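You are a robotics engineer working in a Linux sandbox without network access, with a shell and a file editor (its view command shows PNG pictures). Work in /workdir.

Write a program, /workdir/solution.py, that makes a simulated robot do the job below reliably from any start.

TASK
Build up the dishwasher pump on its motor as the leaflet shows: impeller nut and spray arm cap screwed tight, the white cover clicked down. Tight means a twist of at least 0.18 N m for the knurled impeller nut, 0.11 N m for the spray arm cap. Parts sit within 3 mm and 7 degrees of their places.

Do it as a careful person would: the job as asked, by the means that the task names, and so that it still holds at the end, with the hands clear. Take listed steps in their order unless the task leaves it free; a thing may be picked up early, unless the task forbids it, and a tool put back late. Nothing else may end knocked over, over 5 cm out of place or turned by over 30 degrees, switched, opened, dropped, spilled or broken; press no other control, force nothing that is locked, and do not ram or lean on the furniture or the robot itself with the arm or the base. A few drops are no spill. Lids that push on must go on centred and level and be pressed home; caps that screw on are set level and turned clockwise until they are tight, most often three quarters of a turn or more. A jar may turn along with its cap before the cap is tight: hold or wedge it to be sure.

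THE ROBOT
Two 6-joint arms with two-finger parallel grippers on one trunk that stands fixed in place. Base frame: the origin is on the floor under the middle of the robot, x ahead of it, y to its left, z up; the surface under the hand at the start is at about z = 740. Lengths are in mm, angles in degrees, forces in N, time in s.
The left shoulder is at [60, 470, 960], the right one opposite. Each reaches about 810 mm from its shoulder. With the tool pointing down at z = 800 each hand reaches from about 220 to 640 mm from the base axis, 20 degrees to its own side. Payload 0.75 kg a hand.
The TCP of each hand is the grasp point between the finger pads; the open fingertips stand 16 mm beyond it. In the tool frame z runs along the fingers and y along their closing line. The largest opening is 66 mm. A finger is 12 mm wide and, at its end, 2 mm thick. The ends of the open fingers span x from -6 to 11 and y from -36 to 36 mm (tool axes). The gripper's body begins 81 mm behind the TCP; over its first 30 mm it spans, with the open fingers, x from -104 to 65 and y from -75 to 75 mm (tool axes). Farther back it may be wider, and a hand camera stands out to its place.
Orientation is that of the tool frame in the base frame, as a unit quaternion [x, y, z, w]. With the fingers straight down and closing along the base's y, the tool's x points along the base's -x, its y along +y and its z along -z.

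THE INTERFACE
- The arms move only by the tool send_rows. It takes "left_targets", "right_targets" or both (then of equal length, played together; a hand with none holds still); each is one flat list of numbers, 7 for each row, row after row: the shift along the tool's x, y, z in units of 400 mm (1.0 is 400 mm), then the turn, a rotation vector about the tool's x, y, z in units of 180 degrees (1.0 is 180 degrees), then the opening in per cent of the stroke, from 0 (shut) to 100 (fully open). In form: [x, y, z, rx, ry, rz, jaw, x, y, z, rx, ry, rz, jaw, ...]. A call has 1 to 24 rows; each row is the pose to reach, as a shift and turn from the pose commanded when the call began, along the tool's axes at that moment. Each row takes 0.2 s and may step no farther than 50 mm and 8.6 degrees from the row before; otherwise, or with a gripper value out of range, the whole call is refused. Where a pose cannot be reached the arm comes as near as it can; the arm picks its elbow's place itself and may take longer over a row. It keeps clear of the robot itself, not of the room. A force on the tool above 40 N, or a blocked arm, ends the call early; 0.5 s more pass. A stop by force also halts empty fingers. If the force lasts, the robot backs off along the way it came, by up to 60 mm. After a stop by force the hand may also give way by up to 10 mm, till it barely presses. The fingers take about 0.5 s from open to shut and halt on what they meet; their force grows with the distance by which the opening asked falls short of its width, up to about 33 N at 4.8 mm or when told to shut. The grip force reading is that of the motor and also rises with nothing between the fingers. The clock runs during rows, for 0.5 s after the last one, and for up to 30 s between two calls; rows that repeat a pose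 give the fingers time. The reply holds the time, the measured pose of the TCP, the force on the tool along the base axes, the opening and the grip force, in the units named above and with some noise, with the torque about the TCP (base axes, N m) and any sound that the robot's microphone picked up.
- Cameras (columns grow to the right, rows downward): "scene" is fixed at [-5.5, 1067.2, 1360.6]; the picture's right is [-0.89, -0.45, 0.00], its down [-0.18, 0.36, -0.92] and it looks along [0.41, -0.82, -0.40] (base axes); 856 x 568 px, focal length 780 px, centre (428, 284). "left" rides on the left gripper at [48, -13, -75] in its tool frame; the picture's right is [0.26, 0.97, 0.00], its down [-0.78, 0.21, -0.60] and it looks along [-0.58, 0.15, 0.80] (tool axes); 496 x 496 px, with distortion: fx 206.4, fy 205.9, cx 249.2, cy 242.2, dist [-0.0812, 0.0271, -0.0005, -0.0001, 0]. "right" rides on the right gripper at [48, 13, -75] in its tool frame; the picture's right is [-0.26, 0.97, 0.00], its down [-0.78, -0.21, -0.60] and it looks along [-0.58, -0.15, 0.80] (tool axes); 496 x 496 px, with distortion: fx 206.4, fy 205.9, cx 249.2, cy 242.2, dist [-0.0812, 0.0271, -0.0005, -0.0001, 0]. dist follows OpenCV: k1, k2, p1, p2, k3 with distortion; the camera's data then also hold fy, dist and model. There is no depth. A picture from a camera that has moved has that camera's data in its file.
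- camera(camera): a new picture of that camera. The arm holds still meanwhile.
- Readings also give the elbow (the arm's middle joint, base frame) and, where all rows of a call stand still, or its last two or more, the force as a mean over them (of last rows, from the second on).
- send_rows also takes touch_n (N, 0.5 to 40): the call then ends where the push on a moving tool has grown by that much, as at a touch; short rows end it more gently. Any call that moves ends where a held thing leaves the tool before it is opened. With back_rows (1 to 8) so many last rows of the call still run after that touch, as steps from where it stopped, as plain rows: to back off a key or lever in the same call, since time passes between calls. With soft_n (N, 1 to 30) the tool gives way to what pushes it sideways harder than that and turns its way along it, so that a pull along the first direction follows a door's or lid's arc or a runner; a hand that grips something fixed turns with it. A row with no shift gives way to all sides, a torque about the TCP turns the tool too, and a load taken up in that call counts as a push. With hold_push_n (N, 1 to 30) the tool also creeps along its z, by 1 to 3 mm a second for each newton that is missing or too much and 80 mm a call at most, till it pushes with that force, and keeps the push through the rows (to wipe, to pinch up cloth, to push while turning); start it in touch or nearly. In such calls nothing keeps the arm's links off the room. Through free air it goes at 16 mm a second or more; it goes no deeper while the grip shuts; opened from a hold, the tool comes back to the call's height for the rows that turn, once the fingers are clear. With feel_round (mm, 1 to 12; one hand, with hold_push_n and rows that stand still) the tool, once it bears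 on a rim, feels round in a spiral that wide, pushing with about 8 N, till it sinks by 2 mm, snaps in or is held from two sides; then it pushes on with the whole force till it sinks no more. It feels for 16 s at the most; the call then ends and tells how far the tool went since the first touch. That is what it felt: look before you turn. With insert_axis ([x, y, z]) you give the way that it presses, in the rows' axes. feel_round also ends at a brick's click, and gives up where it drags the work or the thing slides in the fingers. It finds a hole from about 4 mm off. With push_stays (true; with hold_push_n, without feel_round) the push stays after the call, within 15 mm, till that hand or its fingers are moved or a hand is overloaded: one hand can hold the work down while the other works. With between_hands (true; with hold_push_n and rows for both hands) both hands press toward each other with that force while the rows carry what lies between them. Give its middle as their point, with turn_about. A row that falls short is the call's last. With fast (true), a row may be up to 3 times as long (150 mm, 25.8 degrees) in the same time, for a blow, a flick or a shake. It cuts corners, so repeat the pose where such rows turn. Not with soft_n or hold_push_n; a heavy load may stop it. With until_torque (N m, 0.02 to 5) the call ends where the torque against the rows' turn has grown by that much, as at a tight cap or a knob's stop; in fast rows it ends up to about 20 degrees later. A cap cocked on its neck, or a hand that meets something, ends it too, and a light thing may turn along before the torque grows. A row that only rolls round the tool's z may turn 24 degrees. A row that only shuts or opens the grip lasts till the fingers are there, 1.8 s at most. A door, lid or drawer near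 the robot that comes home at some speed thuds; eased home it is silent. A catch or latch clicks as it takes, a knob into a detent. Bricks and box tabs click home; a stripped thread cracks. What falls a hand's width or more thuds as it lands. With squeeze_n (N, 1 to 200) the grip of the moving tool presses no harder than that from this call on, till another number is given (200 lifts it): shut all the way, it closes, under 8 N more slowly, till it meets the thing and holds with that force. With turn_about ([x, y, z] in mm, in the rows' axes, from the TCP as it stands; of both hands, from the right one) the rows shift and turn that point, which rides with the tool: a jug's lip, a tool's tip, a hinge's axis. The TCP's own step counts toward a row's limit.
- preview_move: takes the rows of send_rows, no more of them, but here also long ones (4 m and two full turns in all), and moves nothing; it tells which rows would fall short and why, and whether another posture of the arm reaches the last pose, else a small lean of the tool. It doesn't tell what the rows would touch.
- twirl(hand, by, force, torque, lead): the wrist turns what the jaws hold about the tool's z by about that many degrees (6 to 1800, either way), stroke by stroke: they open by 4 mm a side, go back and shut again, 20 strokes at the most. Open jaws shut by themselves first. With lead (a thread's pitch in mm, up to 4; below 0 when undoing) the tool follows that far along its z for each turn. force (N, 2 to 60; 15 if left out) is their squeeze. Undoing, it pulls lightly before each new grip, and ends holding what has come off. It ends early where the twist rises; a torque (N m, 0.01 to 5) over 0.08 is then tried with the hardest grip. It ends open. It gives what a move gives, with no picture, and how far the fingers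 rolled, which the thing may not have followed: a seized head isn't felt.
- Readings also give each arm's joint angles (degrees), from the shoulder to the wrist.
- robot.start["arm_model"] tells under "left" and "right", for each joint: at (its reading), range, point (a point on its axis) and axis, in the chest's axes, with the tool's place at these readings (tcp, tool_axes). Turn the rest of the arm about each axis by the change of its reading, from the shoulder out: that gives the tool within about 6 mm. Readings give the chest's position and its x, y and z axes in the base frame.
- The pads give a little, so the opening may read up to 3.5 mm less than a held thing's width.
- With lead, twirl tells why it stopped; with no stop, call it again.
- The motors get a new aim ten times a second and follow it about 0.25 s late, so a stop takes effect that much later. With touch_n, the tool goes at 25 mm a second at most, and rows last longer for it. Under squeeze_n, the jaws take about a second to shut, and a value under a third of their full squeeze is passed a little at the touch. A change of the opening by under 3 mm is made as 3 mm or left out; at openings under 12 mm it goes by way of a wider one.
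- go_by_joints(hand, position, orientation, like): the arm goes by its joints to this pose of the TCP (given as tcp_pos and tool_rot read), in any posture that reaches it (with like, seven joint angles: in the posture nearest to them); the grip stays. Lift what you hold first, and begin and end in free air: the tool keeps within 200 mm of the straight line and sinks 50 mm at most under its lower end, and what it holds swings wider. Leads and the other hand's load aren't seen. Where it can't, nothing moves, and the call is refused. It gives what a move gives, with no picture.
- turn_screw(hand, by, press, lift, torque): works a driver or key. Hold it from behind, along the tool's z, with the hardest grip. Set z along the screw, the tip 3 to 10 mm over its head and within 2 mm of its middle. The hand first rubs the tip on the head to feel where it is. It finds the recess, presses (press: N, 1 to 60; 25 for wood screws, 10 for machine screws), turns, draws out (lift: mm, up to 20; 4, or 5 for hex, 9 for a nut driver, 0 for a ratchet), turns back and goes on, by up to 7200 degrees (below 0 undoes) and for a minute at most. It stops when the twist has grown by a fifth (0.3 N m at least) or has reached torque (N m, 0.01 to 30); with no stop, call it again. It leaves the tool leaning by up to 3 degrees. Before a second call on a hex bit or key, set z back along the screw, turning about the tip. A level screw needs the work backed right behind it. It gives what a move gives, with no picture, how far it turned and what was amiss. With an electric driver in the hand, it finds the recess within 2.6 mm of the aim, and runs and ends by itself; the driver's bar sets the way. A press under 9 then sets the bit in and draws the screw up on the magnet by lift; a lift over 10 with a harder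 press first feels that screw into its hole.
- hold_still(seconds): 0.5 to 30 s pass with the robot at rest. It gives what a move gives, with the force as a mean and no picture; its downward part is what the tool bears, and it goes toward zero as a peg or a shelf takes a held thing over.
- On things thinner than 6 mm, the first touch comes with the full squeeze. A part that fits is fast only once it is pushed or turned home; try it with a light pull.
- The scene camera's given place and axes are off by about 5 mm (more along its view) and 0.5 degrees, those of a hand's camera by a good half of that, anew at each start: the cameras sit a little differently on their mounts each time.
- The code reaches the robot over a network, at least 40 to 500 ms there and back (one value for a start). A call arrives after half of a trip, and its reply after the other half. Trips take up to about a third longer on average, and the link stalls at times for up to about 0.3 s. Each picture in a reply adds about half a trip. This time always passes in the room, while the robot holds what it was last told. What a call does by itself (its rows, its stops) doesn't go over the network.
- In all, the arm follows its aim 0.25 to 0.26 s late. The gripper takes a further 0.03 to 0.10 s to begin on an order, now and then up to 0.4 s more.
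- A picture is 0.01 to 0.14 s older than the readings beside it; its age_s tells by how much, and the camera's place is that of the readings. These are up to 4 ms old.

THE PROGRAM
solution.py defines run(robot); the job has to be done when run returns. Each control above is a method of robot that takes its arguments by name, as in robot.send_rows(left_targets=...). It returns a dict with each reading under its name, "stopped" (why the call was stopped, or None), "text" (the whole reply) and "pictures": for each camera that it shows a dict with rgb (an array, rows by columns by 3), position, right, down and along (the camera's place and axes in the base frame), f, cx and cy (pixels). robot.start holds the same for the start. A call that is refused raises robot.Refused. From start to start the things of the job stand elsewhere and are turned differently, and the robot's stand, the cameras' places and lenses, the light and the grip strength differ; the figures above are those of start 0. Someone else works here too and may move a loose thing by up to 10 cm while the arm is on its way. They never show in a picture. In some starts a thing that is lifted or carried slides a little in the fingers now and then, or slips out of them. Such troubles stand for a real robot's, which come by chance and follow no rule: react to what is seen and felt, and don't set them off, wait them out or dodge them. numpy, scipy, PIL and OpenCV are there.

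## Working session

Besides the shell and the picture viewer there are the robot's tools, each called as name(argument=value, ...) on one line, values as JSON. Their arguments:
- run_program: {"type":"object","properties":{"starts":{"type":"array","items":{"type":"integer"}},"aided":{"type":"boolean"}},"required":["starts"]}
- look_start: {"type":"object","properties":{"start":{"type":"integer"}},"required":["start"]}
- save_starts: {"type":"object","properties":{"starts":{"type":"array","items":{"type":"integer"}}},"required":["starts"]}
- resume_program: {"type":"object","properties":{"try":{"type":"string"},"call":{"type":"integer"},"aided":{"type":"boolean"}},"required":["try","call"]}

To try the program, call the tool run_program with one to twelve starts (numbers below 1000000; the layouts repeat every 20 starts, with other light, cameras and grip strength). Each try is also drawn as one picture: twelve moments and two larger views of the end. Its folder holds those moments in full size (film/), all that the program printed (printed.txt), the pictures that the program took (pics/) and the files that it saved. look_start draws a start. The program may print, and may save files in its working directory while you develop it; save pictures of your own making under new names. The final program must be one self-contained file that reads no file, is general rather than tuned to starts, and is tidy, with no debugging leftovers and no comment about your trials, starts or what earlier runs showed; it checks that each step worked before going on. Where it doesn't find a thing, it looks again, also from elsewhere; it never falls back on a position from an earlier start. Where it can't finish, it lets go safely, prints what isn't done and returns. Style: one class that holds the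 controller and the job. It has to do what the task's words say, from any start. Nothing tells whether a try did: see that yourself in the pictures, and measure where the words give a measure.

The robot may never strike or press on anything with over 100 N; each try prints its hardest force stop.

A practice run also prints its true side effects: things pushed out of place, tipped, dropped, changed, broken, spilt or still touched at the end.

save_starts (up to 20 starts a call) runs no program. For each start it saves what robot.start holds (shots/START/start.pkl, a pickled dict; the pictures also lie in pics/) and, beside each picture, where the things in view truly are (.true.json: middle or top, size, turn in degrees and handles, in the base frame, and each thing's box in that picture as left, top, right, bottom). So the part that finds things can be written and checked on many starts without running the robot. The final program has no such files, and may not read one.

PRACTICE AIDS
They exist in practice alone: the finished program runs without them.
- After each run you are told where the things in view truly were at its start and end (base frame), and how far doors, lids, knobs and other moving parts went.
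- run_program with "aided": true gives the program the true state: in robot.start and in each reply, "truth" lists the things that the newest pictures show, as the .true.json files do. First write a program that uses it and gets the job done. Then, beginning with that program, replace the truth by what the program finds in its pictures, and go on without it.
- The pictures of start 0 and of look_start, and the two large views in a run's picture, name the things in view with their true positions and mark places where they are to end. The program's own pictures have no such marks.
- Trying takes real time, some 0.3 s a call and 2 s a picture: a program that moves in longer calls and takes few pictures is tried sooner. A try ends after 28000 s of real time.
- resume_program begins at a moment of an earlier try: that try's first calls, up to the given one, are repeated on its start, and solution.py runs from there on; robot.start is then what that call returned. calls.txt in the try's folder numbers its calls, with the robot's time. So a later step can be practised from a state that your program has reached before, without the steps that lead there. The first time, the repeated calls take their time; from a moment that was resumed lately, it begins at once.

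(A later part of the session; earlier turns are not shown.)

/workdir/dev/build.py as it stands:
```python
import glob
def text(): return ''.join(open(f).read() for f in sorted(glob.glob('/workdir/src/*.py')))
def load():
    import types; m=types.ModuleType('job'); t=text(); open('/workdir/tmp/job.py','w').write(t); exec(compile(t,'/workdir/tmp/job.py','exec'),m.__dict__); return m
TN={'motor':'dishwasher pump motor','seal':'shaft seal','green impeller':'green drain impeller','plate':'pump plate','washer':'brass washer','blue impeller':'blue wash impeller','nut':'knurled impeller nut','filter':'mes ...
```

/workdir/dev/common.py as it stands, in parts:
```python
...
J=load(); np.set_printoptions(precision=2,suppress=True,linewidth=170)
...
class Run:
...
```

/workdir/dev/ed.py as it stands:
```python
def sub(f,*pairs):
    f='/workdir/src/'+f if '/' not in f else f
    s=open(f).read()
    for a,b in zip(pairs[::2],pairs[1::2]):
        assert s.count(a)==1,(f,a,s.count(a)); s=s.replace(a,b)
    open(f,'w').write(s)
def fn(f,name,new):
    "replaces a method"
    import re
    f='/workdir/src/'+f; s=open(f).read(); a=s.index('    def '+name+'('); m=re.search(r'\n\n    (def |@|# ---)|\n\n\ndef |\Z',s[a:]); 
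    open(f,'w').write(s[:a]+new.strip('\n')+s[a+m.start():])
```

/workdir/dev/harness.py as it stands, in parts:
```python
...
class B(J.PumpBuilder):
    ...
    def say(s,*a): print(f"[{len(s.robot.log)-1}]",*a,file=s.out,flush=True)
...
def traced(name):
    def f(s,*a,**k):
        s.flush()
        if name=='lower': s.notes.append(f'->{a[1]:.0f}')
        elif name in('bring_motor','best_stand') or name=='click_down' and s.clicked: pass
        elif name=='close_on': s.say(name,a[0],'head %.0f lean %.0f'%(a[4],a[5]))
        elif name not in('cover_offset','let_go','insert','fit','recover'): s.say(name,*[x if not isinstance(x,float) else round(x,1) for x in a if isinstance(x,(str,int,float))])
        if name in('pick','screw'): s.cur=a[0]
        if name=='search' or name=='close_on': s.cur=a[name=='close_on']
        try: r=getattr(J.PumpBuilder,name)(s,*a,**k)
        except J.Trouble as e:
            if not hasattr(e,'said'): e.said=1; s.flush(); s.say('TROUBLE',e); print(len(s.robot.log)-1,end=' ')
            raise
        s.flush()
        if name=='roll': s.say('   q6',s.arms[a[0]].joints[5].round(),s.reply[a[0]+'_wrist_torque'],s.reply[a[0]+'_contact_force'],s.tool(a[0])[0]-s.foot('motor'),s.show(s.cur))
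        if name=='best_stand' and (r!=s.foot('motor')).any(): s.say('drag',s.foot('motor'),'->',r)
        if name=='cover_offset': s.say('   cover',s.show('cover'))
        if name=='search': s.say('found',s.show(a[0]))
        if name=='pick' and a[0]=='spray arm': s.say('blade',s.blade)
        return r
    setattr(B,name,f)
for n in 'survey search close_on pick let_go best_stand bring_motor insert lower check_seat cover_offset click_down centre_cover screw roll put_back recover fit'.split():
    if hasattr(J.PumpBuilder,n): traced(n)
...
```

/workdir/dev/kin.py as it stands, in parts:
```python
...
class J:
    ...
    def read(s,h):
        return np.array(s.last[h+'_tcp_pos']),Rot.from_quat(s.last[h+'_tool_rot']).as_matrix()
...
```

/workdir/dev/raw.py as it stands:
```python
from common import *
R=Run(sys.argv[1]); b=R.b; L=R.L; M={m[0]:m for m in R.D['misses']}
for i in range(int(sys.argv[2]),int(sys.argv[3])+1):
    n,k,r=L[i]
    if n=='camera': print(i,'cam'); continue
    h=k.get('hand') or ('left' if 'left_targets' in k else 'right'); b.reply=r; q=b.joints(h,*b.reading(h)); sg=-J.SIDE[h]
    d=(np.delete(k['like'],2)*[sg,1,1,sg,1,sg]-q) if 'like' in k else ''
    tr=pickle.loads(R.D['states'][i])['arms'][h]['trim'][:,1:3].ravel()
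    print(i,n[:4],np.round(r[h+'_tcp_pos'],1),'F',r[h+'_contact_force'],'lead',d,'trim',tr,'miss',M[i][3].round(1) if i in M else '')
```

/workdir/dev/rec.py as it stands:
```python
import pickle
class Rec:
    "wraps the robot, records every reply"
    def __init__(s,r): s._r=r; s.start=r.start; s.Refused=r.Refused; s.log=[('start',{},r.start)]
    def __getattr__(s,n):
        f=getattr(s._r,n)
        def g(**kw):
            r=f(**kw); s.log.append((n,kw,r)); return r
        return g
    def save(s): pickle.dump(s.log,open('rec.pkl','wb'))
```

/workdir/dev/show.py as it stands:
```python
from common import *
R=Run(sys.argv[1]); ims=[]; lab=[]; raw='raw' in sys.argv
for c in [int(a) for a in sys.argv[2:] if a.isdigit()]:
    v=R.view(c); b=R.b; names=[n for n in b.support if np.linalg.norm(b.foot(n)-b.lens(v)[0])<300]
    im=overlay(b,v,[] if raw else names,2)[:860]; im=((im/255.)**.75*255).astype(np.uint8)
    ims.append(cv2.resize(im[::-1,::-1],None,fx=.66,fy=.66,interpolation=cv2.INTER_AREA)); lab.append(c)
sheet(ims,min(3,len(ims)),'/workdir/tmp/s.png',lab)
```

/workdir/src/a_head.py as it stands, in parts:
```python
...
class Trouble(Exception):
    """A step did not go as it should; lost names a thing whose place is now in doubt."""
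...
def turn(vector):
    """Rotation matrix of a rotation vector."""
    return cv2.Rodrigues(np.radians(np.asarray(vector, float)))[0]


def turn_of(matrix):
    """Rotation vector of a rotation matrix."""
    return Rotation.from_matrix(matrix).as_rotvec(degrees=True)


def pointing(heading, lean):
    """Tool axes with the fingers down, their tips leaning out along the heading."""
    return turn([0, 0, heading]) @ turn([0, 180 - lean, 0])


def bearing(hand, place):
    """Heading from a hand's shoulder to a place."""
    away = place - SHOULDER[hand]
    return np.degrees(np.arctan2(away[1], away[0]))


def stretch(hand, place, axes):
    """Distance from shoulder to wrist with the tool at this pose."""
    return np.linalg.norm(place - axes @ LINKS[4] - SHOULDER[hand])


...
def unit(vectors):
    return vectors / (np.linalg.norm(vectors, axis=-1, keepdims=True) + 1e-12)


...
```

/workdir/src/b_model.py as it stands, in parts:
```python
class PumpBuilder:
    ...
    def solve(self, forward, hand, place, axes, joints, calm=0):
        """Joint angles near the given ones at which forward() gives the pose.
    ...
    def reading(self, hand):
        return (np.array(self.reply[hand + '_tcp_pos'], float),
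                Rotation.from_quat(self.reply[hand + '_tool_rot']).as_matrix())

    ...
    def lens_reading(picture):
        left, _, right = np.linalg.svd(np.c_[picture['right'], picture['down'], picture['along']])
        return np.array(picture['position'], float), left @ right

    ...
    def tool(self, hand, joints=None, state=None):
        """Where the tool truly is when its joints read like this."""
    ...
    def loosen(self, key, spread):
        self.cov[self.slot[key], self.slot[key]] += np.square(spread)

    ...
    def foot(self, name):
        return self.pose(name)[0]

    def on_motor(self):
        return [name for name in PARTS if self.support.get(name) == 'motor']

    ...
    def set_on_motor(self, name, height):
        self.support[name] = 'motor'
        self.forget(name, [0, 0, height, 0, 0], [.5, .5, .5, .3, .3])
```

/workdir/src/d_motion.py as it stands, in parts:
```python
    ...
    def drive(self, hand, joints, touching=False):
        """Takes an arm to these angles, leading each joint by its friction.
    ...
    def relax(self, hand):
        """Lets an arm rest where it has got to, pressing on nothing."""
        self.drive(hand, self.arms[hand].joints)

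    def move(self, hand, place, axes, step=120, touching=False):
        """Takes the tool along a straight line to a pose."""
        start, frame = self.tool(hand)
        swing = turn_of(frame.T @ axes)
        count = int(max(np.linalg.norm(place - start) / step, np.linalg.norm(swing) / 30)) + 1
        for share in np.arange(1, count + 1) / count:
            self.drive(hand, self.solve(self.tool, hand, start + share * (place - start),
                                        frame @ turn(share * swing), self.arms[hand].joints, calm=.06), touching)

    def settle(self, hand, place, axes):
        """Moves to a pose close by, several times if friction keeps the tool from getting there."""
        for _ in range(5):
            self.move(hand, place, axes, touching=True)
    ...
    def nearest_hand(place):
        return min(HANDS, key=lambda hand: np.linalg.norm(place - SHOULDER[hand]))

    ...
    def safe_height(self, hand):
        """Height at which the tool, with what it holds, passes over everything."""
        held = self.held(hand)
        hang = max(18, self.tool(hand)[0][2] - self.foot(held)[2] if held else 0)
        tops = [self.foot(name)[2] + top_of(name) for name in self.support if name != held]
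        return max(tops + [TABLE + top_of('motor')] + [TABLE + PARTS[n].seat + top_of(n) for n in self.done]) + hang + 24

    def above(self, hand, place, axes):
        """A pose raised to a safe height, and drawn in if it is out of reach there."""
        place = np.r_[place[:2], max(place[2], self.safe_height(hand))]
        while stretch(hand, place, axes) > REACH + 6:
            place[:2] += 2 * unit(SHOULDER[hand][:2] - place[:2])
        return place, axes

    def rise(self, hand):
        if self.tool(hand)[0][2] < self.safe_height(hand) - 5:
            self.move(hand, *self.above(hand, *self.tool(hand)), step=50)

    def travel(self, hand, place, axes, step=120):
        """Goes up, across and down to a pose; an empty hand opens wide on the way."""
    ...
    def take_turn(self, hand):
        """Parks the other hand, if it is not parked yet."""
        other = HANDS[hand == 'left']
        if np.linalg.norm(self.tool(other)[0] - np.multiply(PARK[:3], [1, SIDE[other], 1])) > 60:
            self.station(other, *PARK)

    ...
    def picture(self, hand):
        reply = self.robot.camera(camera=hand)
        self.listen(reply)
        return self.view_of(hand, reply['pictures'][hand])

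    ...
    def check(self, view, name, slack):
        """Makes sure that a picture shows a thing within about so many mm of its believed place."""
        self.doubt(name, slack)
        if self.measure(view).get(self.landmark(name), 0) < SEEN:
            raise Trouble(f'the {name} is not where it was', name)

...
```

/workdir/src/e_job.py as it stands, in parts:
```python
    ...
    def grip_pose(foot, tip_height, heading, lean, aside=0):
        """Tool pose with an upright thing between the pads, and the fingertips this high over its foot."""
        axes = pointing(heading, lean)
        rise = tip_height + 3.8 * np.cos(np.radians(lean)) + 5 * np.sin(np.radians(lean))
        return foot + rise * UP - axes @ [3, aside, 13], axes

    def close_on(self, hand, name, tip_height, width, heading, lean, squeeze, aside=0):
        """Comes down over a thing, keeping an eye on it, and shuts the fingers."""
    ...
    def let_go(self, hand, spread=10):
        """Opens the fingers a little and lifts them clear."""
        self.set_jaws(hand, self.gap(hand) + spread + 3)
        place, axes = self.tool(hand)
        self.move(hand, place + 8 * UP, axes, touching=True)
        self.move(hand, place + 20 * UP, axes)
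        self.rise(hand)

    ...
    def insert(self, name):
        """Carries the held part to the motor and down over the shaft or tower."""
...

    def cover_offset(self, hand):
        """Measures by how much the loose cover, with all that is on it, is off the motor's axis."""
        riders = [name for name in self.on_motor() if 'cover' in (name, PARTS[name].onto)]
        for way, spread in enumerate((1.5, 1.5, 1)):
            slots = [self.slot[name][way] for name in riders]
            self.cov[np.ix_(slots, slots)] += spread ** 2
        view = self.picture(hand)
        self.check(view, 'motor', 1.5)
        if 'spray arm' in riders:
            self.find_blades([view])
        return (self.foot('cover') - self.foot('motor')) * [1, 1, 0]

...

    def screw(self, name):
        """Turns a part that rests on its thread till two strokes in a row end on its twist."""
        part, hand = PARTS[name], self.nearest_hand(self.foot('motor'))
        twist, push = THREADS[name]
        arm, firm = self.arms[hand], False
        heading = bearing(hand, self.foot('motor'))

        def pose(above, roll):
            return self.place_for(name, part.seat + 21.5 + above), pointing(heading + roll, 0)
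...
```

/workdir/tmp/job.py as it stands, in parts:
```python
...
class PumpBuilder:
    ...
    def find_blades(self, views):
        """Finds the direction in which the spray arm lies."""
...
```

resume_program(try="035_start8", call=1020, aided=true)

```text
start 8: the program ran to its end; ended at 1243 s after 3 calls; force stops 0; side effects: none; picture: runs/036_start8/film.png
truly, at the start (base frame, mm): dishwasher pump motor middle [372.0, 11.0, 801.0], turned -97.0 degrees; shaft seal middle [321.0, 179.0, 748.0], turned -92.0 degrees; green drain impeller middle [391.0, 270.0, 758.0], turned -63.0 degrees; pump plate middle [366.0, 398.0, 750.0], turned -50.0 degrees; brass washer middle [391.0, 177.0, 748.0], turned -92.0 degrees; blue wash impeller middle [476.0, 205.0, 754.0], turned -92.0 degrees; mesh filter middle [510.0, 354.0, 766.0], turned -92.0 degrees; red bearing ring middle [373.0, -165.0, 748.0], turned -91.0 degrees; red bearing ring middle [322.0, -278.0, 748.0], turned 25.0 degrees; spray arm middle [399.0, -351.0, 753.0], turned -1.0 degrees; knurled impeller nut middle [556.0, 203.0, 750.0], turned -92.0 degrees; pump cover middle [482.0, -208.0, 795.0], turned -91.0 degrees; spray arm cap middle [292.0, -204.0, 757.0], turned -91.0 degrees; spray arm tray middle [401.0, -266.0, 746.0], turned -91.0 degrees; wide pump tray middle [439.0, 291.0, 746.0], turned -92.0 degrees; pump leaflet middle [720.0, -2.0, 873.0], turned -90.0 degrees
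truly, at the end (base frame, mm): dishwasher pump motor middle [372.0, 11.0, 801.0], turned -97.0 degrees; pump plate middle [373.0, 12.0, 816.0], turned -84.0 degrees; mesh filter middle [373.0, 11.0, 809.0], turned -134.0 degrees; red bearing ring middle [374.0, 12.0, 902.0], turned -13.0 degrees; red bearing ring middle [374.0, 11.0, 876.0], turned -172.0 degrees; spray arm middle [374.0, 12.0, 889.0], turned 158.0 degrees; pump cover middle [374.0, 12.0, 865.0], turned 81.0 degrees; spray arm cap middle [374.0, 12.0, 920.0], turned 59.0 degrees; spray arm tray middle [401.0, -266.0, 746.0], turned -91.0 degrees; wide pump tray middle [439.0, 291.0, 746.0], turned -92.0 degrees; pump leaflet middle [720.0, -2.0, 873.0], turned -90.0 degrees; ginger tin middle [385.0, -735.0, 778.0], turned -95.0 degrees; nutmeg tin middle [465.0, -735.0, 778.0], turned -84.0 degrees
 1303, in complete
    self.fit(name, attempt)
    ~~~~~~~~^^^^^^^^^^^^^^^
  File "/workdir/dev/harness.py", line 63, in f
    try: r=getattr(J.PumpBuilder,name)(s,*a,**k)
           ~~~~~~~~~~~~~~~~~~~~~~~~~~~^^^^^^^^^^
  File "/workdir/tmp/job.py", line 1270, in fit
    self.click_down(again=attempt > 1)
    ~~~~~~~~~~~~~~~^^^^^^^^^^^^^^^^^^^
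  File "/workdir/dev/harness.py", line 63, in f
    try: r=getattr(J.PumpBuilder,name)(s,*a,**k)
           ~~~~~~~~~~~~~~~~~~~~~~~~~~~^^^^^^^^^^
  File "/workdir/tmp/job.py", line 1195, in click_down
    self.travel(hand, *self.grip_pose(self.foot('cover'), 135, self.blade, 0))
    ~~~~~~~~~~~^^^^^^^^^^^^^^^^^^^^^^^^^^^^^^^^^^^^^^^^^^^^^^^^^^^^^^^^^^^^^^^
  File "/workdir/tmp/job.py", line 844, in travel
    self.move(hand, place, axes, step)
    ~~~~~~~~~^^^^^^^^^^^^^^^^^^^^^^^^^
TypeError: B.move() takes 4 positional arguments but 5 were given

calls 1024 clock 1243.0 cpu 0
```

```bash
cd /workdir && cat runs/036_start8/trace.txt | cut -c1-170
```

```text
[1020] drag [378.   10.8 740. ] -> [374.9  10.8 740. ]
[1020] click_down
```

```bash
cd /workdir && sed -i 's/        self.move(hand, place, axes, step)$/        self.move(hand, place, axes, step=step)/' src/d_motion.py
```

```text
(no output)
```

resume_program(try="035_start8", call=1020, aided=true)

```text
start 8: the program ran to its end; ended at 1371 s after 133 calls; force stops 0; side effects: none; picture: runs/037_start8/film.png
truly, at the start (base frame, mm): dishwasher pump motor middle [372.0, 11.0, 801.0], turned -97.0 degrees; shaft seal middle [321.0, 179.0, 748.0], turned -92.0 degrees; green drain impeller middle [391.0, 270.0, 758.0], turned -63.0 degrees; pump plate middle [366.0, 398.0, 750.0], turned -50.0 degrees; brass washer middle [391.0, 177.0, 748.0], turned -92.0 degrees; blue wash impeller middle [476.0, 205.0, 754.0], turned -92.0 degrees; mesh filter middle [510.0, 354.0, 766.0], turned -92.0 degrees; red bearing ring middle [373.0, -165.0, 748.0], turned -91.0 degrees; red bearing ring middle [322.0, -278.0, 748.0], turned 25.0 degrees; spray arm middle [399.0, -351.0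, 753.0], turned -1.0 degrees; knurled impeller nut middle [556.0, 203.0, 750.0], turned -92.0 degrees; pump cover middle [482.0, -208.0, 795.0], turned -91.0 degrees; spray arm cap middle [292.0, -204.0, 757.0], turned -91.0 degrees; spray arm tray middle [401.0, -266.0, 746.0], turned -91.0 degrees; wide pump tray middle [439.0, 291.0, 746.0], turned -92.0 degrees; pump leaflet middle [720.0, -2.0, 873.0], turned -90.0 degrees
truly, at the end (base frame, mm): dishwasher pump motor middle [372.0, 11.0, 801.0], turned -97.0 degrees; mesh filter middle [373.0, 11.0, 809.0], turned -134.0 degrees; red bearing ring middle [372.0, 11.0, 902.0], turned -14.0 degrees; spray arm middle [373.0, 11.0, 889.0], turned 157.0 degrees; pump cover middle [372.0, 11.0, 865.0], turned 79.0 degrees; spray arm cap middle [372.0, 11.0, 921.0], turned 54.0 degrees; spray arm tray middle [401.0, -266.0, 746.0], turned -91.0 degrees; wide pump tray middle [439.0, 291.0, 746.0], turned -92.0 degrees; ginger tin middle [385.0, -735.0, 778.0], turned -95.0 degrees; nutmeg tin middle [465.0, -735.0, 778.0], turned -84.0 degrees; swivel spout middle [650.0, 555.0, 792.0], turned -90.0 degrees
1049 cap: the cover does not click
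1074 cap: the cover does not click
The pump is built up.
calls 1154 clock 1370.8 cpu 3
```

```bash
cd /workdir && cat runs/037_start8/trace.txt | cut -c1-170
```

```text
[1020] drag [378.   10.8 740. ] -> [374.9  10.8 740. ]
[1020] click_down
[1026]   -0.2 0.3 167.0 t0.2 (2 1 167 t0) .65 m.73 g65.4 Fz-2
[1027]   -0.2 0.6 167.7 t0.2 (2 1 167 t0) .67 m.75 g65.4 Fz-2
[1027]    cover -0.0 0.6 77.3 t0.4 (2 1 74 t0)
[1049] TROUBLE the cover does not click
[1049] drag [379.2  11.8 740. ] -> [374.9  11.8 740. ]
[1049] click_down
[1051]   -0.1 0.4 167.8 t0.2 (2 0 167 t0) .67 m.73 g65.4 Fz-2
[1052]   0.2 0.0 167.8 t0.2 (2 0 167 t0) .68 m.75 g65.4 Fz-2
[1052]    cover 0.3 0.1 77.5 t0.4 (2 0 74 t0)
[1074] TROUBLE the cover does not click
[1074] drag [379.4  11.  740. ] -> [374.9  11.  740. ]
[1074] click_down
[1076]   0.3 -0.1 167.8 t0.2 (2 -1 167 t0) .68 m.76 g65.4 Fz0
[1077]   0.2 -0.3 168.0 t0.2 (2 -1 167 t0) .68 m.77 g65.4 Fz0
[1077]    cover 0.3 -0.3 77.7 t0.4 (2 -1 74 t0)
[1077] centre_cover left
[1077] close_on left head -23 lean 0
[1079]   0.4 -0.4 173.9 t1.1 (2 -1 167 t0) .68 m.42 g65.4 Fz-0
[1083]   0.5 -0.5 168.6 t0.4 (2 -1 167 t0) .66 m.78 g59.5 Fz-0
[1089]    shut 38.2 tool miss [-0.1 -0.1  1.5] F [-1.6, 1.4, 0.9]
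[1091]   0.8 -0.7 167.3 t0.5 (2 -1 167 t0) .75 m.78 g38.2 Fz0
[1091]    cover 0.4 -0.5 77.5 t0.4 (2 -1 74 t0)
[1093]   -0.2 -0.3 168.9 t0.6 (2 -1 168 t1) .73 m.79 g38.1 Fz-1
[1093]    cover -0.6 -0.1 79.4 t0.4 (1 0 75 t1)
[1114]   STOP  ['heard: snap']
[1117] screw cap
[1120]   -0.3 -0.1 168.8 t0.6 (0 0 167 t0) .69 m.77 g65.9 Fz-2
[1126]   -0.3 -0.1 167.9 t0.3 (0 0 167 t0) .65 m.74 g57.0 Fz-2
[1130]    shut 38.7 tool miss [-0.9  0.8  0.2] F [-2.6, 3.9, -0.6]
[1132]   STOP stopped in row 3 (left hand): the torque grew by the amount asked; the commanded pose is now the measured one []
[1132]    stroke 6 T [-0.16, -0.23, -0.2] F [-1.2, 1.1, 0.0] [ -1.7  -0.7 188.9] gap 38.2
[1136]   0.0 -0.1 167.5 t0.5 (0 0 167 t0) .70 m.75 g57.3 Fz-1
[1139]    shut 38.9 tool miss [-0.5  0.4  1.5] F [-2.3, 2.4, -2.6]
[1141]   STOP stopped in row 3 (left hand): the torque grew by the amount asked; the commanded pose is now the measured one []
[1141]    stroke 2 T [-0.08, 0.03, -0.23] F [-1.4, 2.0, 0.4] [ -0.8   0.6 189.9] gap 38.9
[1145] check_seat left cap 167
[1148]   0.1 -0.4 167.2 t0.2 (0 0 167 t0) .67 m.76 g65.9 Fz1
```

```bash
cd /workdir/dev && export OMP_NUM_THREADS=1 && rm ../tmp/s.png; python show.py 037_start8 1077 1079 1083 2>&1 | tail -3; python raw.py 037_start8 1075 1083 | cut -c1-150
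```

```text
1075 go_b [382.3   9.6 973.4] F [-1.1, 2.5, 0.1] lead [ 0.22  0.37 -1.5  -0.28  1.12  0.28] trim [ 0.    0.01 -0.08  0.23] miss [ 1.7 -0.   5.4]
1076 cam
1077 cam
1078 go_b [380.3  12.2 990.7] F [-1.2, 1.8, -0.4] lead [-0.18  1.47 -4.18  0.19  2.1  -0.23] trim [ 0.   -0.09  0.17  0.23] miss [-2.2  0.2 -0. ]
1079 cam
1080 go_b [379.6  12.4 987.4] F [0.4, 0.9, -0.6] lead [ 0.   -2.28  0.9   0.16 -0.71  0.03] trim [ 0.   -0.19  0.42  0.23] miss 
1081 send [380.9  12.4 976.7] F [1.8, -1.8, 0.3] lead  trim [ 0.   -0.19  0.42  0.23] miss 
1082 go_b [382.2  10.  961.3] F [1.6, -2.9, -0.5] lead [-0.01 -2.68  0.03 -0.23 -0.36  0.03] trim [ 0.   -0.19  0.42  0.23] miss [-0.7 -0.   1.1]
1083 cam
```

View /workdir/tmp/s.png

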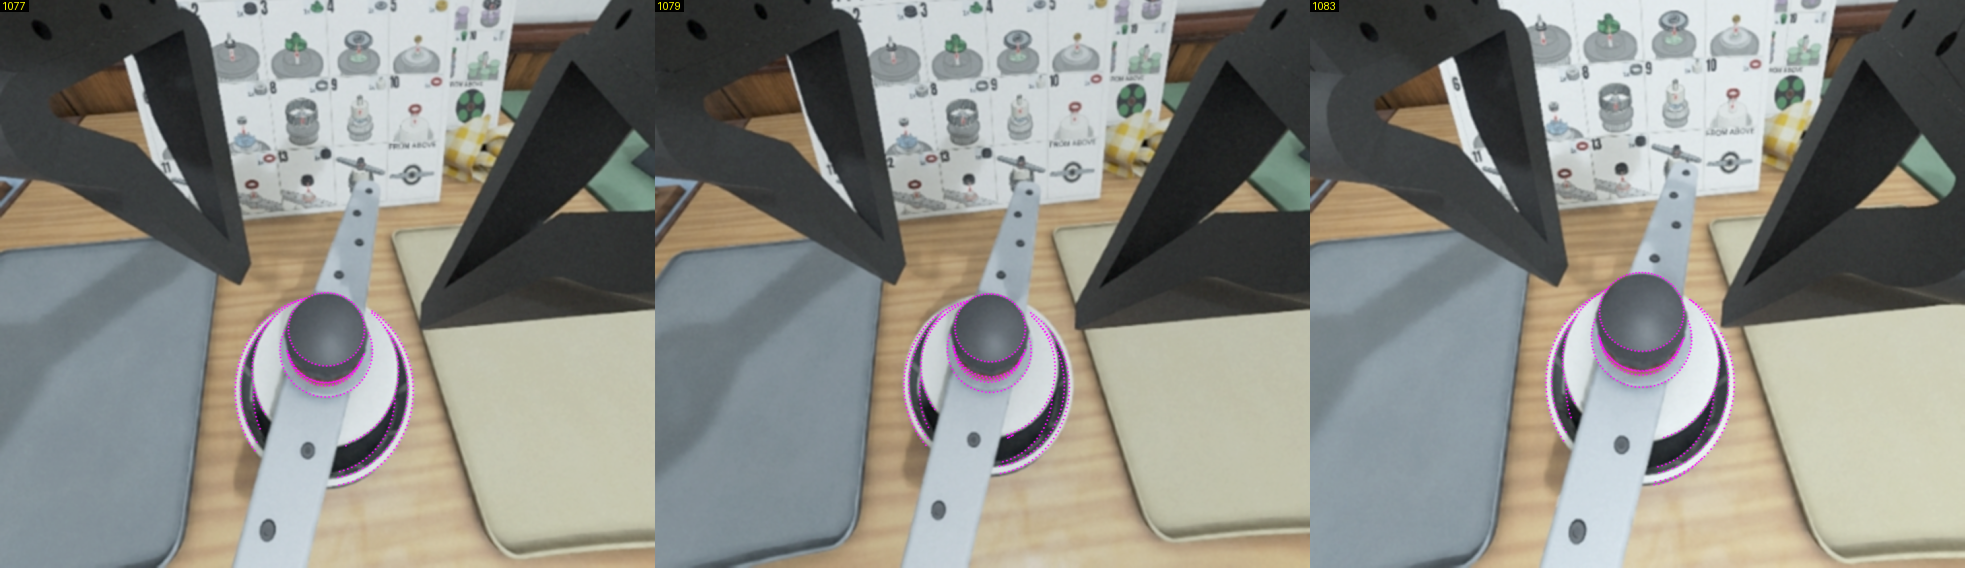

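```bash
cd /workdir/dev && export OMP_NUM_THREADS=1 && cat > t10.py <<'E'
from common import *
for run in sys.argv[1:]:
    R=Run(run); L=R.L; D=[]
    for i,l in enumerate(L):
        if l[0]=='camera' and L[i-1][0] not in('camera','start'):
            h=l[1]['camera']; a=pickle.loads(R.D['states'][i-1])['arms'][h]; p=l[2]['pictures'][h]; R.b.reply=L[i-1][2]
            pl,ax=R.b.reading(h); lp,la=R.b.lens_reading(p); D.append((np.linalg.norm(lp-pl-ax@a['given_mount'][0]),np.linalg.norm(J.turn_of(la.T@ax@a['given_mount'][1])),J.stretch(h,pl,ax),i,p.get('age_s')))
    D=np.array(D,float); print(run,np.percentile(D[:,0],[50,80,90,95]),np.percentile(D[:,1],[50,80,90,95])); print(D[np.argsort(-D[:,0])[:4]])
E
python t10.py 037_start8 032_start8 033_start8
```

```text
037_start8 [0.71 1.26 1.35 1.9 ] [0.24 0.3  0.33 0.48]
[[   2.46    0.64  600.14 1083.      0.03]
 [   1.35    0.33  605.62 1079.      0.04]
 [   1.26    0.29  586.   1136.      0.03]
 [   1.08    0.26  585.48 1126.      0.02]]
032_start8 [0.6  0.8  0.95 1.24] [0.12 0.18 0.21 0.27]
[[  1.49   0.28 586.26 674.     0.02]
 [  1.42   0.13 581.59 637.     0.03]
 [  1.34   0.1  502.81 768.     0.04]
 [  1.33   0.05 382.65 784.     0.03]]
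033_start8 [0.98 1.32 1.42 1.45] [0.1  0.17 0.23 0.28]
[[  1.86   0.3  589.96 823.     0.03]
 [  1.45   0.28 604.27 949.     0.02]
 [  1.43   0.24 587.12 793.     0.03]
 [  1.36   0.07 591.78 903.     0.03]]
```

```bash
cd /workdir/dev && python - <<'E'
from ed import *
s=open('../src/e_job.py').read(); a=s.index('    def cover_offset('); b=s.index('    def screw(')
open('../src/e_job.py','w').write(s[:a]+'''    def unsettle_cover(self):
        """Allows that the loose cover has shifted, with all that is on it."""
        riders = [name for name in self.on_motor() if 'cover' in (name, PARTS[name].onto)]
        for way, spread in enumerate((1.5, 1.5, .7)):
            slots = [self.slot[name][way] for name in riders]
            self.cov[np.ix_(slots, slots)] += spread ** 2

    def centre_cover(self, hand):
        """Shifts the loose cover onto the motor's axis, by its tower or the uppermost part on that."""
        name = self.on_motor()[-1]
        for other in self.done[list(PARTS).index('filter'):]:
            self.set_on_motor(other, PARTS[other].seat)
        self.loosen('filter', [1, 1, 0, 0, 0])
        self.unsettle_cover()
        for side, slack in ((-60, 4), (60, 1), (0, 0)):
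            axes = pointing(bearing(hand, self.foot('motor')) + side, 0)
            self.travel(hand, np.r_[self.foot('motor')[:2], self.safe_height(hand)] + 70 * axes[:, 0], axes)
            self.check(self.picture(hand), 'motor', slack)
        self.close_on(hand, name, PARTS[name].grip, PARTS[name].width, self.blade, 0, 200)
        place, axes = self.tool(hand)
        for _ in range(6):
            self.move(hand, place + 2 * UP, axes, touching=True)
            self.unsettle_cover()
            self.check(self.picture(hand), 'motor', 0)
            offset = (self.foot('cover') - self.foot('motor')) * [1, 1, 0]
            if np.linalg.norm(offset) < .6:
                break
            place = place - .8 * offset
        self.move(hand, np.r_[self.tool(hand)[0][:2], place[2] - 1], axes, touching=True)
        self.let_go(hand)

    def press_cover(self, hand):
        """Pushes on the cover with a fingertip on each side of its tower, giving way to side forces."""
        place, axes = self.grip_pose(self.foot('cover'), 62, self.blade, 0)
        self.travel(hand, place, axes, step=25)
        for _ in range(22):
            force = np.array(self.reply[hand + '_contact_force'])
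            if self.clicked or force[2] > 35:
                break
            place = place + np.r_[.15 * force[:2] * (force[2] > 8), -3]
            self.move(hand, place, axes, touching=True)
        self.relax(hand)
        self.rise(hand)

    def click_down(self):
        """Presses the cover till it snaps, which it does only when it is centred."""
        hand = self.nearest_hand(self.foot('motor'))
        self.take_turn(hand)
        self.travel(hand, *self.grip_pose(self.foot('cover'), 135, self.blade, 0))
        view = self.picture(hand)
        self.check(view, 'motor', 4)
        if 'spray arm' in self.done:
            self.find_blades([view])
        for attempt in range(4):
            if attempt:
                self.centre_cover(hand)
            self.press_cover(hand)
            if self.clicked:
                return
        raise Trouble('the cover does not click')

'''+s[b:])
sub('e_job.py','self.click_down(again=attempt > 1)','self.click_down()')
fn('d_motion.py','move','''
    def move(self, hand, place, axes, step=120, touching=False):
        """Takes the tool along a straight line to a pose, drawn in wherever that is out of reach."""
        start, frame = self.tool(hand)
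        swing = turn_of(frame.T @ axes)
        count = int(max(np.linalg.norm(place - start) / step, np.linalg.norm(swing) / 30)) + 1
        for share in np.arange(1, count + 1) / count:
            goal = start + share * (place - start), frame @ turn(share * swing)
            while stretch(hand, *goal) > REACH + 9:
                goal[0][:2] += unit(SHOULDER[hand][:2] - goal[0][:2]) / 2
            self.drive(hand, self.solve(self.tool, hand, *goal, self.arms[hand].joints, calm=.06), touching)
''')
fn('d_motion.py','above','''
    def above(self, hand, place, axes):
        """A pose raised to a safe height."""
        return np.r_[place[:2], max(place[2], self.safe_height(hand))], axes
''')
sub('/workdir/dev/harness.py',"check_seat cover_offset","check_seat press_cover","if name=='cover_offset': s.say(","if name in('centre_cover','press_cover'): s.say(","        if name in('pick','screw'): s.cur=a[0]","        if name in('pick','screw'): s.cur=a[0]\n        if name in('centre_cover','click_down'): s.cur='cover'","if name=='search' or name=='close_on': s.cur","if name=='search' or name=='close_on' and s.cur!='cover': s.cur","(r!=s.foot('motor')).any()","np.linalg.norm(r-s.foot('motor'))>8")
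E
```

```text
(no output)
```

resume_program(try="035_start8", call=1020, aided=true)

```text
start 8: the program ran to its end; ended at 1425 s after 187 calls; force stops 0; side effects: none; picture: runs/038_start8/film.png
truly, at the start (base frame, mm): dishwasher pump motor middle [372.0, 11.0, 801.0], turned -97.0 degrees; shaft seal middle [321.0, 179.0, 748.0], turned -92.0 degrees; green drain impeller middle [391.0, 270.0, 758.0], turned -63.0 degrees; pump plate middle [366.0, 398.0, 750.0], turned -50.0 degrees; brass washer middle [391.0, 177.0, 748.0], turned -92.0 degrees; blue wash impeller middle [476.0, 205.0, 754.0], turned -92.0 degrees; mesh filter middle [510.0, 354.0, 766.0], turned -92.0 degrees; red bearing ring middle [373.0, -165.0, 748.0], turned -91.0 degrees; red bearing ring middle [322.0, -278.0, 748.0], turned 25.0 degrees; spray arm middle [399.0, -351.0, 753.0], turned -1.0 degrees; knurled impeller nut middle [556.0, 203.0, 750.0], turned -92.0 degrees; pump cover middle [482.0, -208.0, 795.0], turned -91.0 degrees; spray arm cap middle [292.0, -204.0, 757.0], turned -91.0 degrees; spray arm tray middle [401.0, -266.0, 746.0], turned -91.0 degrees; wide pump tray middle [439.0, 291.0, 746.0], turned -92.0 degrees; pump leaflet middle [720.0, -2.0, 873.0], turned -90.0 degrees
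truly, at the end (base frame, mm): dishwasher pump motor middle [372.0, 11.0, 801.0], turned -97.0 degrees; mesh filter middle [373.0, 11.0, 809.0], turned -134.0 degrees; red bearing ring middle [373.0, 11.0, 902.0], turned -14.0 degrees; spray arm middle [373.0, 11.0, 889.0], turned 157.0 degrees; pump cover middle [372.0, 11.0, 865.0], turned 79.0 degrees; spray arm cap middle [372.0, 11.0, 921.0], turned 53.0 degrees; spray arm tray middle [401.0, -266.0, 746.0], turned -91.0 degrees; wide pump tray middle [439.0, 291.0, 746.0], turned -92.0 degrees; ginger tin middle [385.0, -735.0, 778.0], turned -95.0 degrees; nutmeg tin middle [465.0, -735.0, 778.0], turned -84.0 degrees; swivel spout middle [650.0, 555.0, 792.0], turned -90.0 degrees
The pump is built up.
calls 1208 clock 1425.0 cpu 4
```

```bash
cd /workdir && cat runs/038_start8/trace.txt | cut -c1-120
```

```text
[1020] click_down
[1026]   0.0 0.2 76.5 t0.4 (2 1 74 t0) .55 m.72 g65.4 Fz-3
[1026] press_cover left
[1047]    cover 0.0 0.2 76.5 t0.4 (2 0 74 t0)
[1047] centre_cover left
[1052]   2.1 0.5 74.1 t0.6 (2 0 74 t0) .68 m.74 g65.4 Fz0
[1057]   2.4 0.6 75.2 t0.6 (2 0 74 t0) .58 m.60 g65.4 Fz-1
[1061]   2.4 0.4 75.6 t0.6 (2 0 74 t0) .61 m.62 g65.4 Fz1
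[1061] close_on left head -22 lean 0
[1064]   2.3 0.4 75.7 t0.6 (2 0 74 t0) .59 m.75 g65.4 Fz-2
[1069]   2.3 0.5 75.7 t0.6 (2 0 74 t0) .58 m.77 g59.5 Fz1
[1074]    shut 38.2 tool miss [ 0.3  0.2 -2.4] F [2.6, -3.0, 1.0]
[1076]   1.7 1.4 76.1 t0.6 (2 1 74 t0) .68 m.80 g38.2 Fz-0
[1078]   1.6 1.0 75.7 t0.7 (2 0 74 t0) .68 m.79 g38.2 Fz0
[1080]   0.8 0.3 75.5 t0.7 (1 -1 74 t0) .68 m.78 g38.2 Fz1
[1082]   0.7 0.2 75.4 t0.7 (1 -1 74 t0) .68 m.78 g38.2 Fz1
[1084]   0.7 0.0 75.3 t0.8 (1 -1 74 t0) .69 m.78 g38.2 Fz3
[1086]   0.7 -0.0 75.3 t0.8 (1 -1 74 t0) .70 m.78 g38.2 Fz3
[1092]    cover 0.7 -0.0 75.3 t0.8 (2 -1 74 t0)
[1092] press_cover left
[1115]    cover 0.7 -0.0 75.3 t0.8 (2 -2 74 t0)
[1115] centre_cover left
[1120]   1.4 -0.8 74.6 t0.6 (2 -2 74 t0) .67 m.76 g65.9 Fz1
[1126]   1.7 -0.7 75.5 t0.6 (2 -2 74 t0) .63 m.59 g65.9 Fz-0
[1130]   1.6 -0.8 75.8 t0.7 (2 -2 74 t0) .62 m.59 g65.9 Fz0
[1130] close_on left head -22 lean 0
[1133]   1.6 -0.8 75.8 t0.7 (2 -2 74 t0) .54 m.72 g65.9 Fz-2
[1138]   1.6 -0.8 75.8 t0.6 (2 -2 74 t0) .56 m.77 g60.0 Fz1
[1143]    shut 38.1 tool miss [ 0.4 -0.4  0.2] F [-0.1, -0.3, -0.4]
[1145]   0.7 -0.1 78.3 t0.6 (1 -1 75 t1) .56 m.78 g38.1 Fz-4
[1147]   0.6 -0.1 78.2 t0.6 (1 -1 75 t1) .58 m.79 g38.1 Fz-1
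[1153]    cover 0.6 -0.1 78.2 t0.6 (1 0 75 t0)
[1153] press_cover left
[1168]   STOP  ['heard: snap']
[1171]    cover 0.6 -0.1 78.2 t0.6 (0 0 74 t0)
[1171] screw cap
[1174]   0.6 -0.0 168.7 t0.7 (0 0 167 t0) .67 m.75 g65.9 Fz1
[1180]   0.7 -0.0 166.7 t1.1 (0 0 167 t0) .66 m.76 g57.0 Fz-2
[1184]    shut 38.7 tool miss [-0.2 -0.2 -0.7] F [2.5, -2.8, 0.3]
[1186]   STOP stopped in row 3 (left hand): the torque grew by the amount asked; the commanded pose is now the measured 
[1186]    stroke 6 T [-0.1, -0.16, -0.18] F [-2.6, 1.5, 0.0] [  0.   -0.6 187.5] gap 38.4
[1190]   0.7 -0.1 167.1 t0.8 (0 0 167 t0) .71 m.74 g57.4 Fz-1
[1193]    shut 38.9 tool miss [-0.3 -0.2  1.1] F [1.4, -3.2, 3.8]
[1195]   STOP stopped in row 3 (left hand): the torque grew by the amount asked; the commanded pose is now the measured 
[1195]    stroke 2 T [-0.05, 0.14, -0.24] F [-1.1, 1.7, 0.4] [  0.2   0.3 189.6] gap 38.9
[1199] check_seat left cap 167
[1202]   0.5 0.1 167.1 t0.2 (0 0 167 t0) .69 m.77 g65.9 Fz-0
```

```bash
cd /workdir/dev && python - <<'E'
from ed import *
sub('e_job.py','place + 2 * UP, axes, touching=True)\n            self.unsettle','place + 6 * UP, axes, touching=True)\n            self.unsettle','if np.linalg.norm(offset) < .6:','if np.linalg.norm(offset) < .7:',
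'''            if self.clicked:
                return
        raise''','''            if self.clicked:
                self.unsettle_cover()
                return self.set_on_motor('cover', PARTS['cover'].seat)
        raise''','(1.5, 1.5, .7)','(1.5, 1.5, 1.5)','''        self.loosen('filter', [1, 1, 0, 0, 0])
        self.unsettle_cover()
''','''        self.loosen('filter', [1, 1, 0, 0, 0])
        self.unsettle_cover(.5)
''','''            self.unsettle_cover()
            self.check''','''            self.unsettle_cover(2)
            self.check''','''                self.unsettle_cover()
                return''','''                self.unsettle_cover(1)
                return''','def unsettle_cover(self):','def unsettle_cover(self, lift):','(1.5, 1.5, 1.5)','(1.5, 1.5, lift)')
E
cat > ../solution.py <<'E'
import sys; sys.path.insert(0,'/workdir/dev')
import harness
harness.J.ATTEMPTS=3
from harness import run
E
```

```text
(no output)
```

run_program(starts=[0], aided=true)

```text
start 0: the program ran to its end; ended at 421 s after 486 calls; force stops 0; side effects: none; picture: runs/039_start0/film.png
truly, at the start (base frame, mm): dishwasher pump motor middle [613.0, -53.0, 801.0], turned 12.0 degrees; shaft seal middle [410.0, 107.0, 748.0], turned -90.0 degrees; green drain impeller middle [420.0, 187.0, 758.0], turned -90.0 degrees; pump plate middle [435.0, 297.0, 750.0], turned -90.0 degrees; brass washer middle [480.0, 107.0, 748.0], turned -90.0 degrees; blue wash impeller middle [565.0, 137.0, 754.0], turned -90.0 degrees; mesh filter middle [609.0, 304.0, 766.0], turned -16.0 degrees; red bearing ring middle [498.0, -249.0, 748.0], turned -89.0 degrees; red bearing ring middle [464.0, -352.0, 748.0], turned 59.0 degrees; spray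 arm middle [532.0, -434.0, 753.0], turned 1.0 degrees; knurled impeller nut middle [645.0, 137.0, 750.0], turned -90.0 degrees; pump cover middle [609.0, -287.0, 795.0], turned -89.0 degrees; spray arm cap middle [419.0, -291.0, 757.0], turned -89.0 degrees; wide pump tray middle [525.0, 222.0, 746.0], turned -90.0 degrees; spray arm tray middle [530.0, -349.0, 746.0], turned -89.0 degrees
truly, at the end (base frame, mm): dishwasher pump motor middle [400.0, -69.0, 801.0], turned -17.0 degrees; shaft seal middle [410.0, 107.0, 748.0], turned -90.0 degrees; green drain impeller middle [420.0, 187.0, 758.0], turned -90.0 degrees; pump plate middle [435.0, 297.0, 750.0], turned -90.0 degrees; brass washer middle [480.0, 107.0, 748.0], turned -90.0 degrees; blue wash impeller middle [565.0, 137.0, 754.0], turned -90.0 degrees; mesh filter middle [609.0, 304.0, 766.0], turned -16.0 degrees; red bearing ring middle [498.0, -249.0, 748.0], turned -89.0 degrees; red bearing ring middle [464.0, -352.0, 748.0], turned 59.0 degrees; spray arm middle [532.0, -434.0, 753.0], turned 1.0 degrees; knurled impeller nut middle [645.0, 137.0, 750.0], turned -90.0 degrees; pump cover middle [609.0, -287.0, 795.0], turned -89.0 degrees; spray arm cap middle [419.0, -291.0, 757.0], turned -89.0 degrees; spray arm tray middle [530.0, -349.0, 746.0], turned -89.0 degrees; wide pump tray middle [525.0, 222.0, 746.0], turned -90.0 degrees
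34 seal: the motor is not where it was
260 seal: the motor does not come along
479 seal: the motor does not come along
Not done: seal, green impeller, plate, washer, blue impeller, nut, filter, cover, lower ring, spray arm, upper ring, cap
calls 487 clock 421.0 cpu 19
```

```bash
cd /workdir; grep -v '^\[[0-9]*\]  ' runs/039_start0/trace.txt | cut -c1-130
```

```text
[0] survey
[28] drag [614.5 -52.  740. ] -> [399.2 -28.  740. ]
[28] close_on right head 37 lean 34
[34] TROUBLE the motor is not where it was
[34] search motor
[36] found 537.3 -99.7 -0.0 t0.1 (537 -100 0 t0)
[36] drag [537.3 -99.7 740. ] -> [399.2 -75.7 740. ]
[36] close_on right head 38 lean 8
[66] close_on right head 41 lean 0
[94] close_on right head 43 lean 0
[125] close_on right head 47 lean 0
[152] close_on right head 47 lean 0
[179] close_on right head 47 lean 0
[206] close_on right head 47 lean 0
[233] close_on right head 47 lean 0
[260] TROUBLE the motor does not come along
[260] search motor
[264] found 411.8 -87.5 -0.0 t0.0 (411 -87 0 t0)
[264] drag [411.8 -87.5 740. ] -> [399.2 -63.5 740. ]
[264] close_on right head 47 lean 0
[290] close_on right head 48 lean 0
[317] close_on right head 48 lean 0
[345] close_on right head 48 lean 0
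[372] close_on right head 48 lean 0
[399] close_on right head 48 lean 0
[426] close_on right head 48 lean 0
[453] close_on right head 49 lean 0
[479] TROUBLE the motor does not come along
```

```bash
cd /workdir/dev && export OMP_NUM_THREADS=1; sed -n '4,28p' ../runs/039_start0/trace.txt | cut -c1-130; python - <<'E'
import pickle
L=pickle.load(open('/workdir/runs/039_start0/rec.pkl','rb'))
for i in list(range(48,64))+list(range(138,150)):
    r=L[i][2]; t=[(t['centre'],t['tilt']) for t in r.get('truth') or [] if 'motor' in t['name']]
    print(i,L[i][0][:4],[round(x) for x in L[i][1].get('position',[])],r.get('right_tcp_pos'),r.get('right_contact_force'),r.get('right_finger_gap'),t)
E
```

```text
[34]   614.4 -52.2 -0.0 t0.0 (579 -74 0 t0) .10 m.10 g66.1 Fz-1
[34] TROUBLE the motor is not where it was
[34] search motor
[36]   537.3 -99.7 -0.0 t0.1 (537 -100 0 t0) .78 m.78 g66.1 Fz0
[36] found 537.3 -99.7 -0.0 t0.1 (537 -100 0 t0)
[36] drag [537.3 -99.7 740. ] -> [399.2 -75.7 740. ]
[36] close_on right head 38 lean 8
[38]   537.4 -99.6 -0.0 t0.1 (537 -100 0 t0) .79 m.79 g66.1 Fz-2
[43]   537.3 -99.5 -0.0 t0.1 (537 -100 0 t0) .77 m.77 g30.1 Fz1
[52]    shut 9.7 tool miss [-0.   0.6  2.5] F [0.1, 0.0, 0.9]
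[66] close_on right head 41 lean 0
[70]   480.1 -103.0 -0.0 t0.1 (480 -103 0 t0) .79 m.79 g65.7 Fz-2
[75]   480.1 -103.1 -0.0 t0.1 (480 -103 0 t0) .78 m.78 g29.7 Fz2
[83]    shut 9.7 tool miss [-0.4  0.1  0.3] F [-0.3, -0.3, 0.3]
[94] close_on right head 43 lean 0
[98]   454.1 -106.1 -0.0 t0.0 (454 -106 0 t0) .78 m.78 g65.7 Fz-2
[103]   453.9 -106.1 -0.0 t0.1 (454 -106 0 t0) .77 m.77 g29.7 Fz2
[112]    shut 9.5 tool miss [ 0.4  0.4 -0.4] F [1.0, 0.4, 0.1]
[125] close_on right head 47 lean 0
[129]   412.3 -87.4 -0.0 t0.1 (412 -87 0 t0) .79 m.79 g65.7 Fz-2
[134]   412.0 -87.6 -0.0 t0.1 (412 -87 0 t0) .78 m.78 g29.7 Fz1
[143]    shut 9.7 tool miss [0.3 0.5 0.8] F [0.8, 1.0, -0.9]
[152] close_on right head 47 lean 0
[156]   412.2 -87.6 -0.0 t0.0 (412 -87 0 t0) .79 m.79 g65.9 Fz-2
[161]   412.2 -87.7 -0.0 t0.1 (412 -87 0 t0) .78 m.78 g29.9 Fz1
48 go_b [538, -95, 842] [537.5, -97.6, 837.5] [0.9, 0.9, 1.9] 30.1 [([537.0, -100.0, 801.0], 0)]
49 go_b [538, -95, 831] [536.7, -96.9, 825.8] [0.4, 0.1, 0.1] 30.1 [([537.0, -100.0, 801.0], 0)]
50 go_b [540, -97, 826] [536.8, -96.8, 820.9] [0.7, -0.5, 1.3] 30.1 [([537.0, -100.0, 801.0], 0)]
51 go_b [542, -93, 842] [537.1, -96.6, 822.4] [-2.4, -2.0, -0.6] 30.1 [([537.0, -100.0, 801.0], 0)]
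52 send [] [537.4, -96.6, 823.7] [0.1, 0.0, 0.9] 9.7 [([537.0, -100.0, 801.0], 0)]
53 go_b [533, -90, 855] [535.2, -98.2, 823.9] [14.0, 7.4, -3.4] 9.7 [([535.0, -101.0, 802.0], 0)]
54 go_b [523, -87, 854] [528.9, -101.5, 823.9] [15.4, 4.6, -2.9] 9.7 [([529.0, -104.0, 801.0], 0)]
55 go_b [513, -86, 854] [522.5, -103.9, 824.1] [15.6, 2.5, -2.9] 9.7 [([522.0, -107.0, 802.0], 0)]
56 go_b [504, -84, 853] [514.9, -103.8, 824.1] [14.6, -0.3, -1.5] 9.7 [([515.0, -107.0, 802.0], 0)]
57 go_b [494, -82, 853] [507.7, -104.6, 824.1] [14.0, -1.0, -1.9] 9.7 [([508.0, -108.0, 802.0], 0)]
58 go_b [485, -81, 852] [499.3, -104.3, 824.1] [13.4, -2.9, -1.3] 9.7 [([499.0, -107.0, 802.0], 0)]
59 go_b [475, -79, 851] [488.3, -99.7, 824.1] [14.4, -0.2, -1.5] 9.7 [([489.0, -103.0, 802.0], 0)]
60 go_b [466, -77, 851] [479.6, -99.8, 824.1] [13.0, -3.0, -1.3] 9.7 [([480.0, -103.0, 802.0], 0)]
61 go_b [484, -96, 842] [479.5, -100.2, 824.0] [-0.5, 0.4, -1.0] 9.7 [([480.0, -103.0, 801.0], 0)]
62 send [] [479.6, -100.1, 824.3] [-1.3, -1.1, -0.1] 32.8 [([480.0, -103.0, 801.0], 0)]
63 go_b [487, -94, 866] [480.8, -98.9, 833.7] [-0.4, -0.7, -0.9] 32.8 [([480.0, -103.0, 801.0], 0)]
138 go_b [415, -82, 848] [412.8, -83.2, 842.9] [-1.4, -2.2, 0.2] 29.7 [([412.0, -87.0, 801.0], 0)]
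139 go_b [414, -81, 839] [413.6, -82.7, 836.2] [0.8, 0.2, 0.8] 29.7 [([412.0, -87.0, 801.0], 0)]
140 go_b [415, -82, 829] [413.8, -82.0, 826.0] [0.3, 0.3, 0.8] 29.7 [([412.0, -87.0, 801.0], 0)]
141 go_b [415, -82, 824] [413.5, -82.2, 820.7] [0.4, -0.5, 1.4] 29.7 [([412.0, -87.0, 801.0], 0)]
142 go_b [417, -78, 837] [413.5, -82.8, 820.5] [0.1, -0.5, -0.2] 29.7 [([412.0, -87.0, 801.0], 0)]
143 send [] [413.7, -82.2, 820.8] [0.8, 1.0, -0.9] 9.7 [([412.0, -87.0, 801.0], 0)]
144 go_b [410, -71, 836] [413.7, -82.0, 820.8] [3.2, -1.1, 1.0] 9.7 [([412.0, -87.0, 801.0], 0)]
145 go_b [403, -67, 828] [413.6, -81.9, 820.9] [2.4, -8.8, 0.3] 9.7 [([412.0, -87.0, 801.0], 0)]
146 go_b [396, -61, 828] [413.5, -81.7, 820.9] [5.7, -11.6, 1.3] 9.7 [([412.0, -87.0, 802.0], 0)]
147 go_b [417, -78, 837] [413.7, -81.9, 820.7] [1.2, -0.7, 2.6] 9.7 [([412.0, -87.0, 801.0], 0)]
148 send [] [414.0, -82.0, 820.9] [-0.9, -1.4, -0.2] 32.8 [([412.0, -87.0, 801.0], 0)]
149 go_b [420, -75, 858] [414.1, -82.1, 828.5] [-0.2, 0.2, -1.5] 32.8 [([412.0, -87.0, 801.0], 0)]
```

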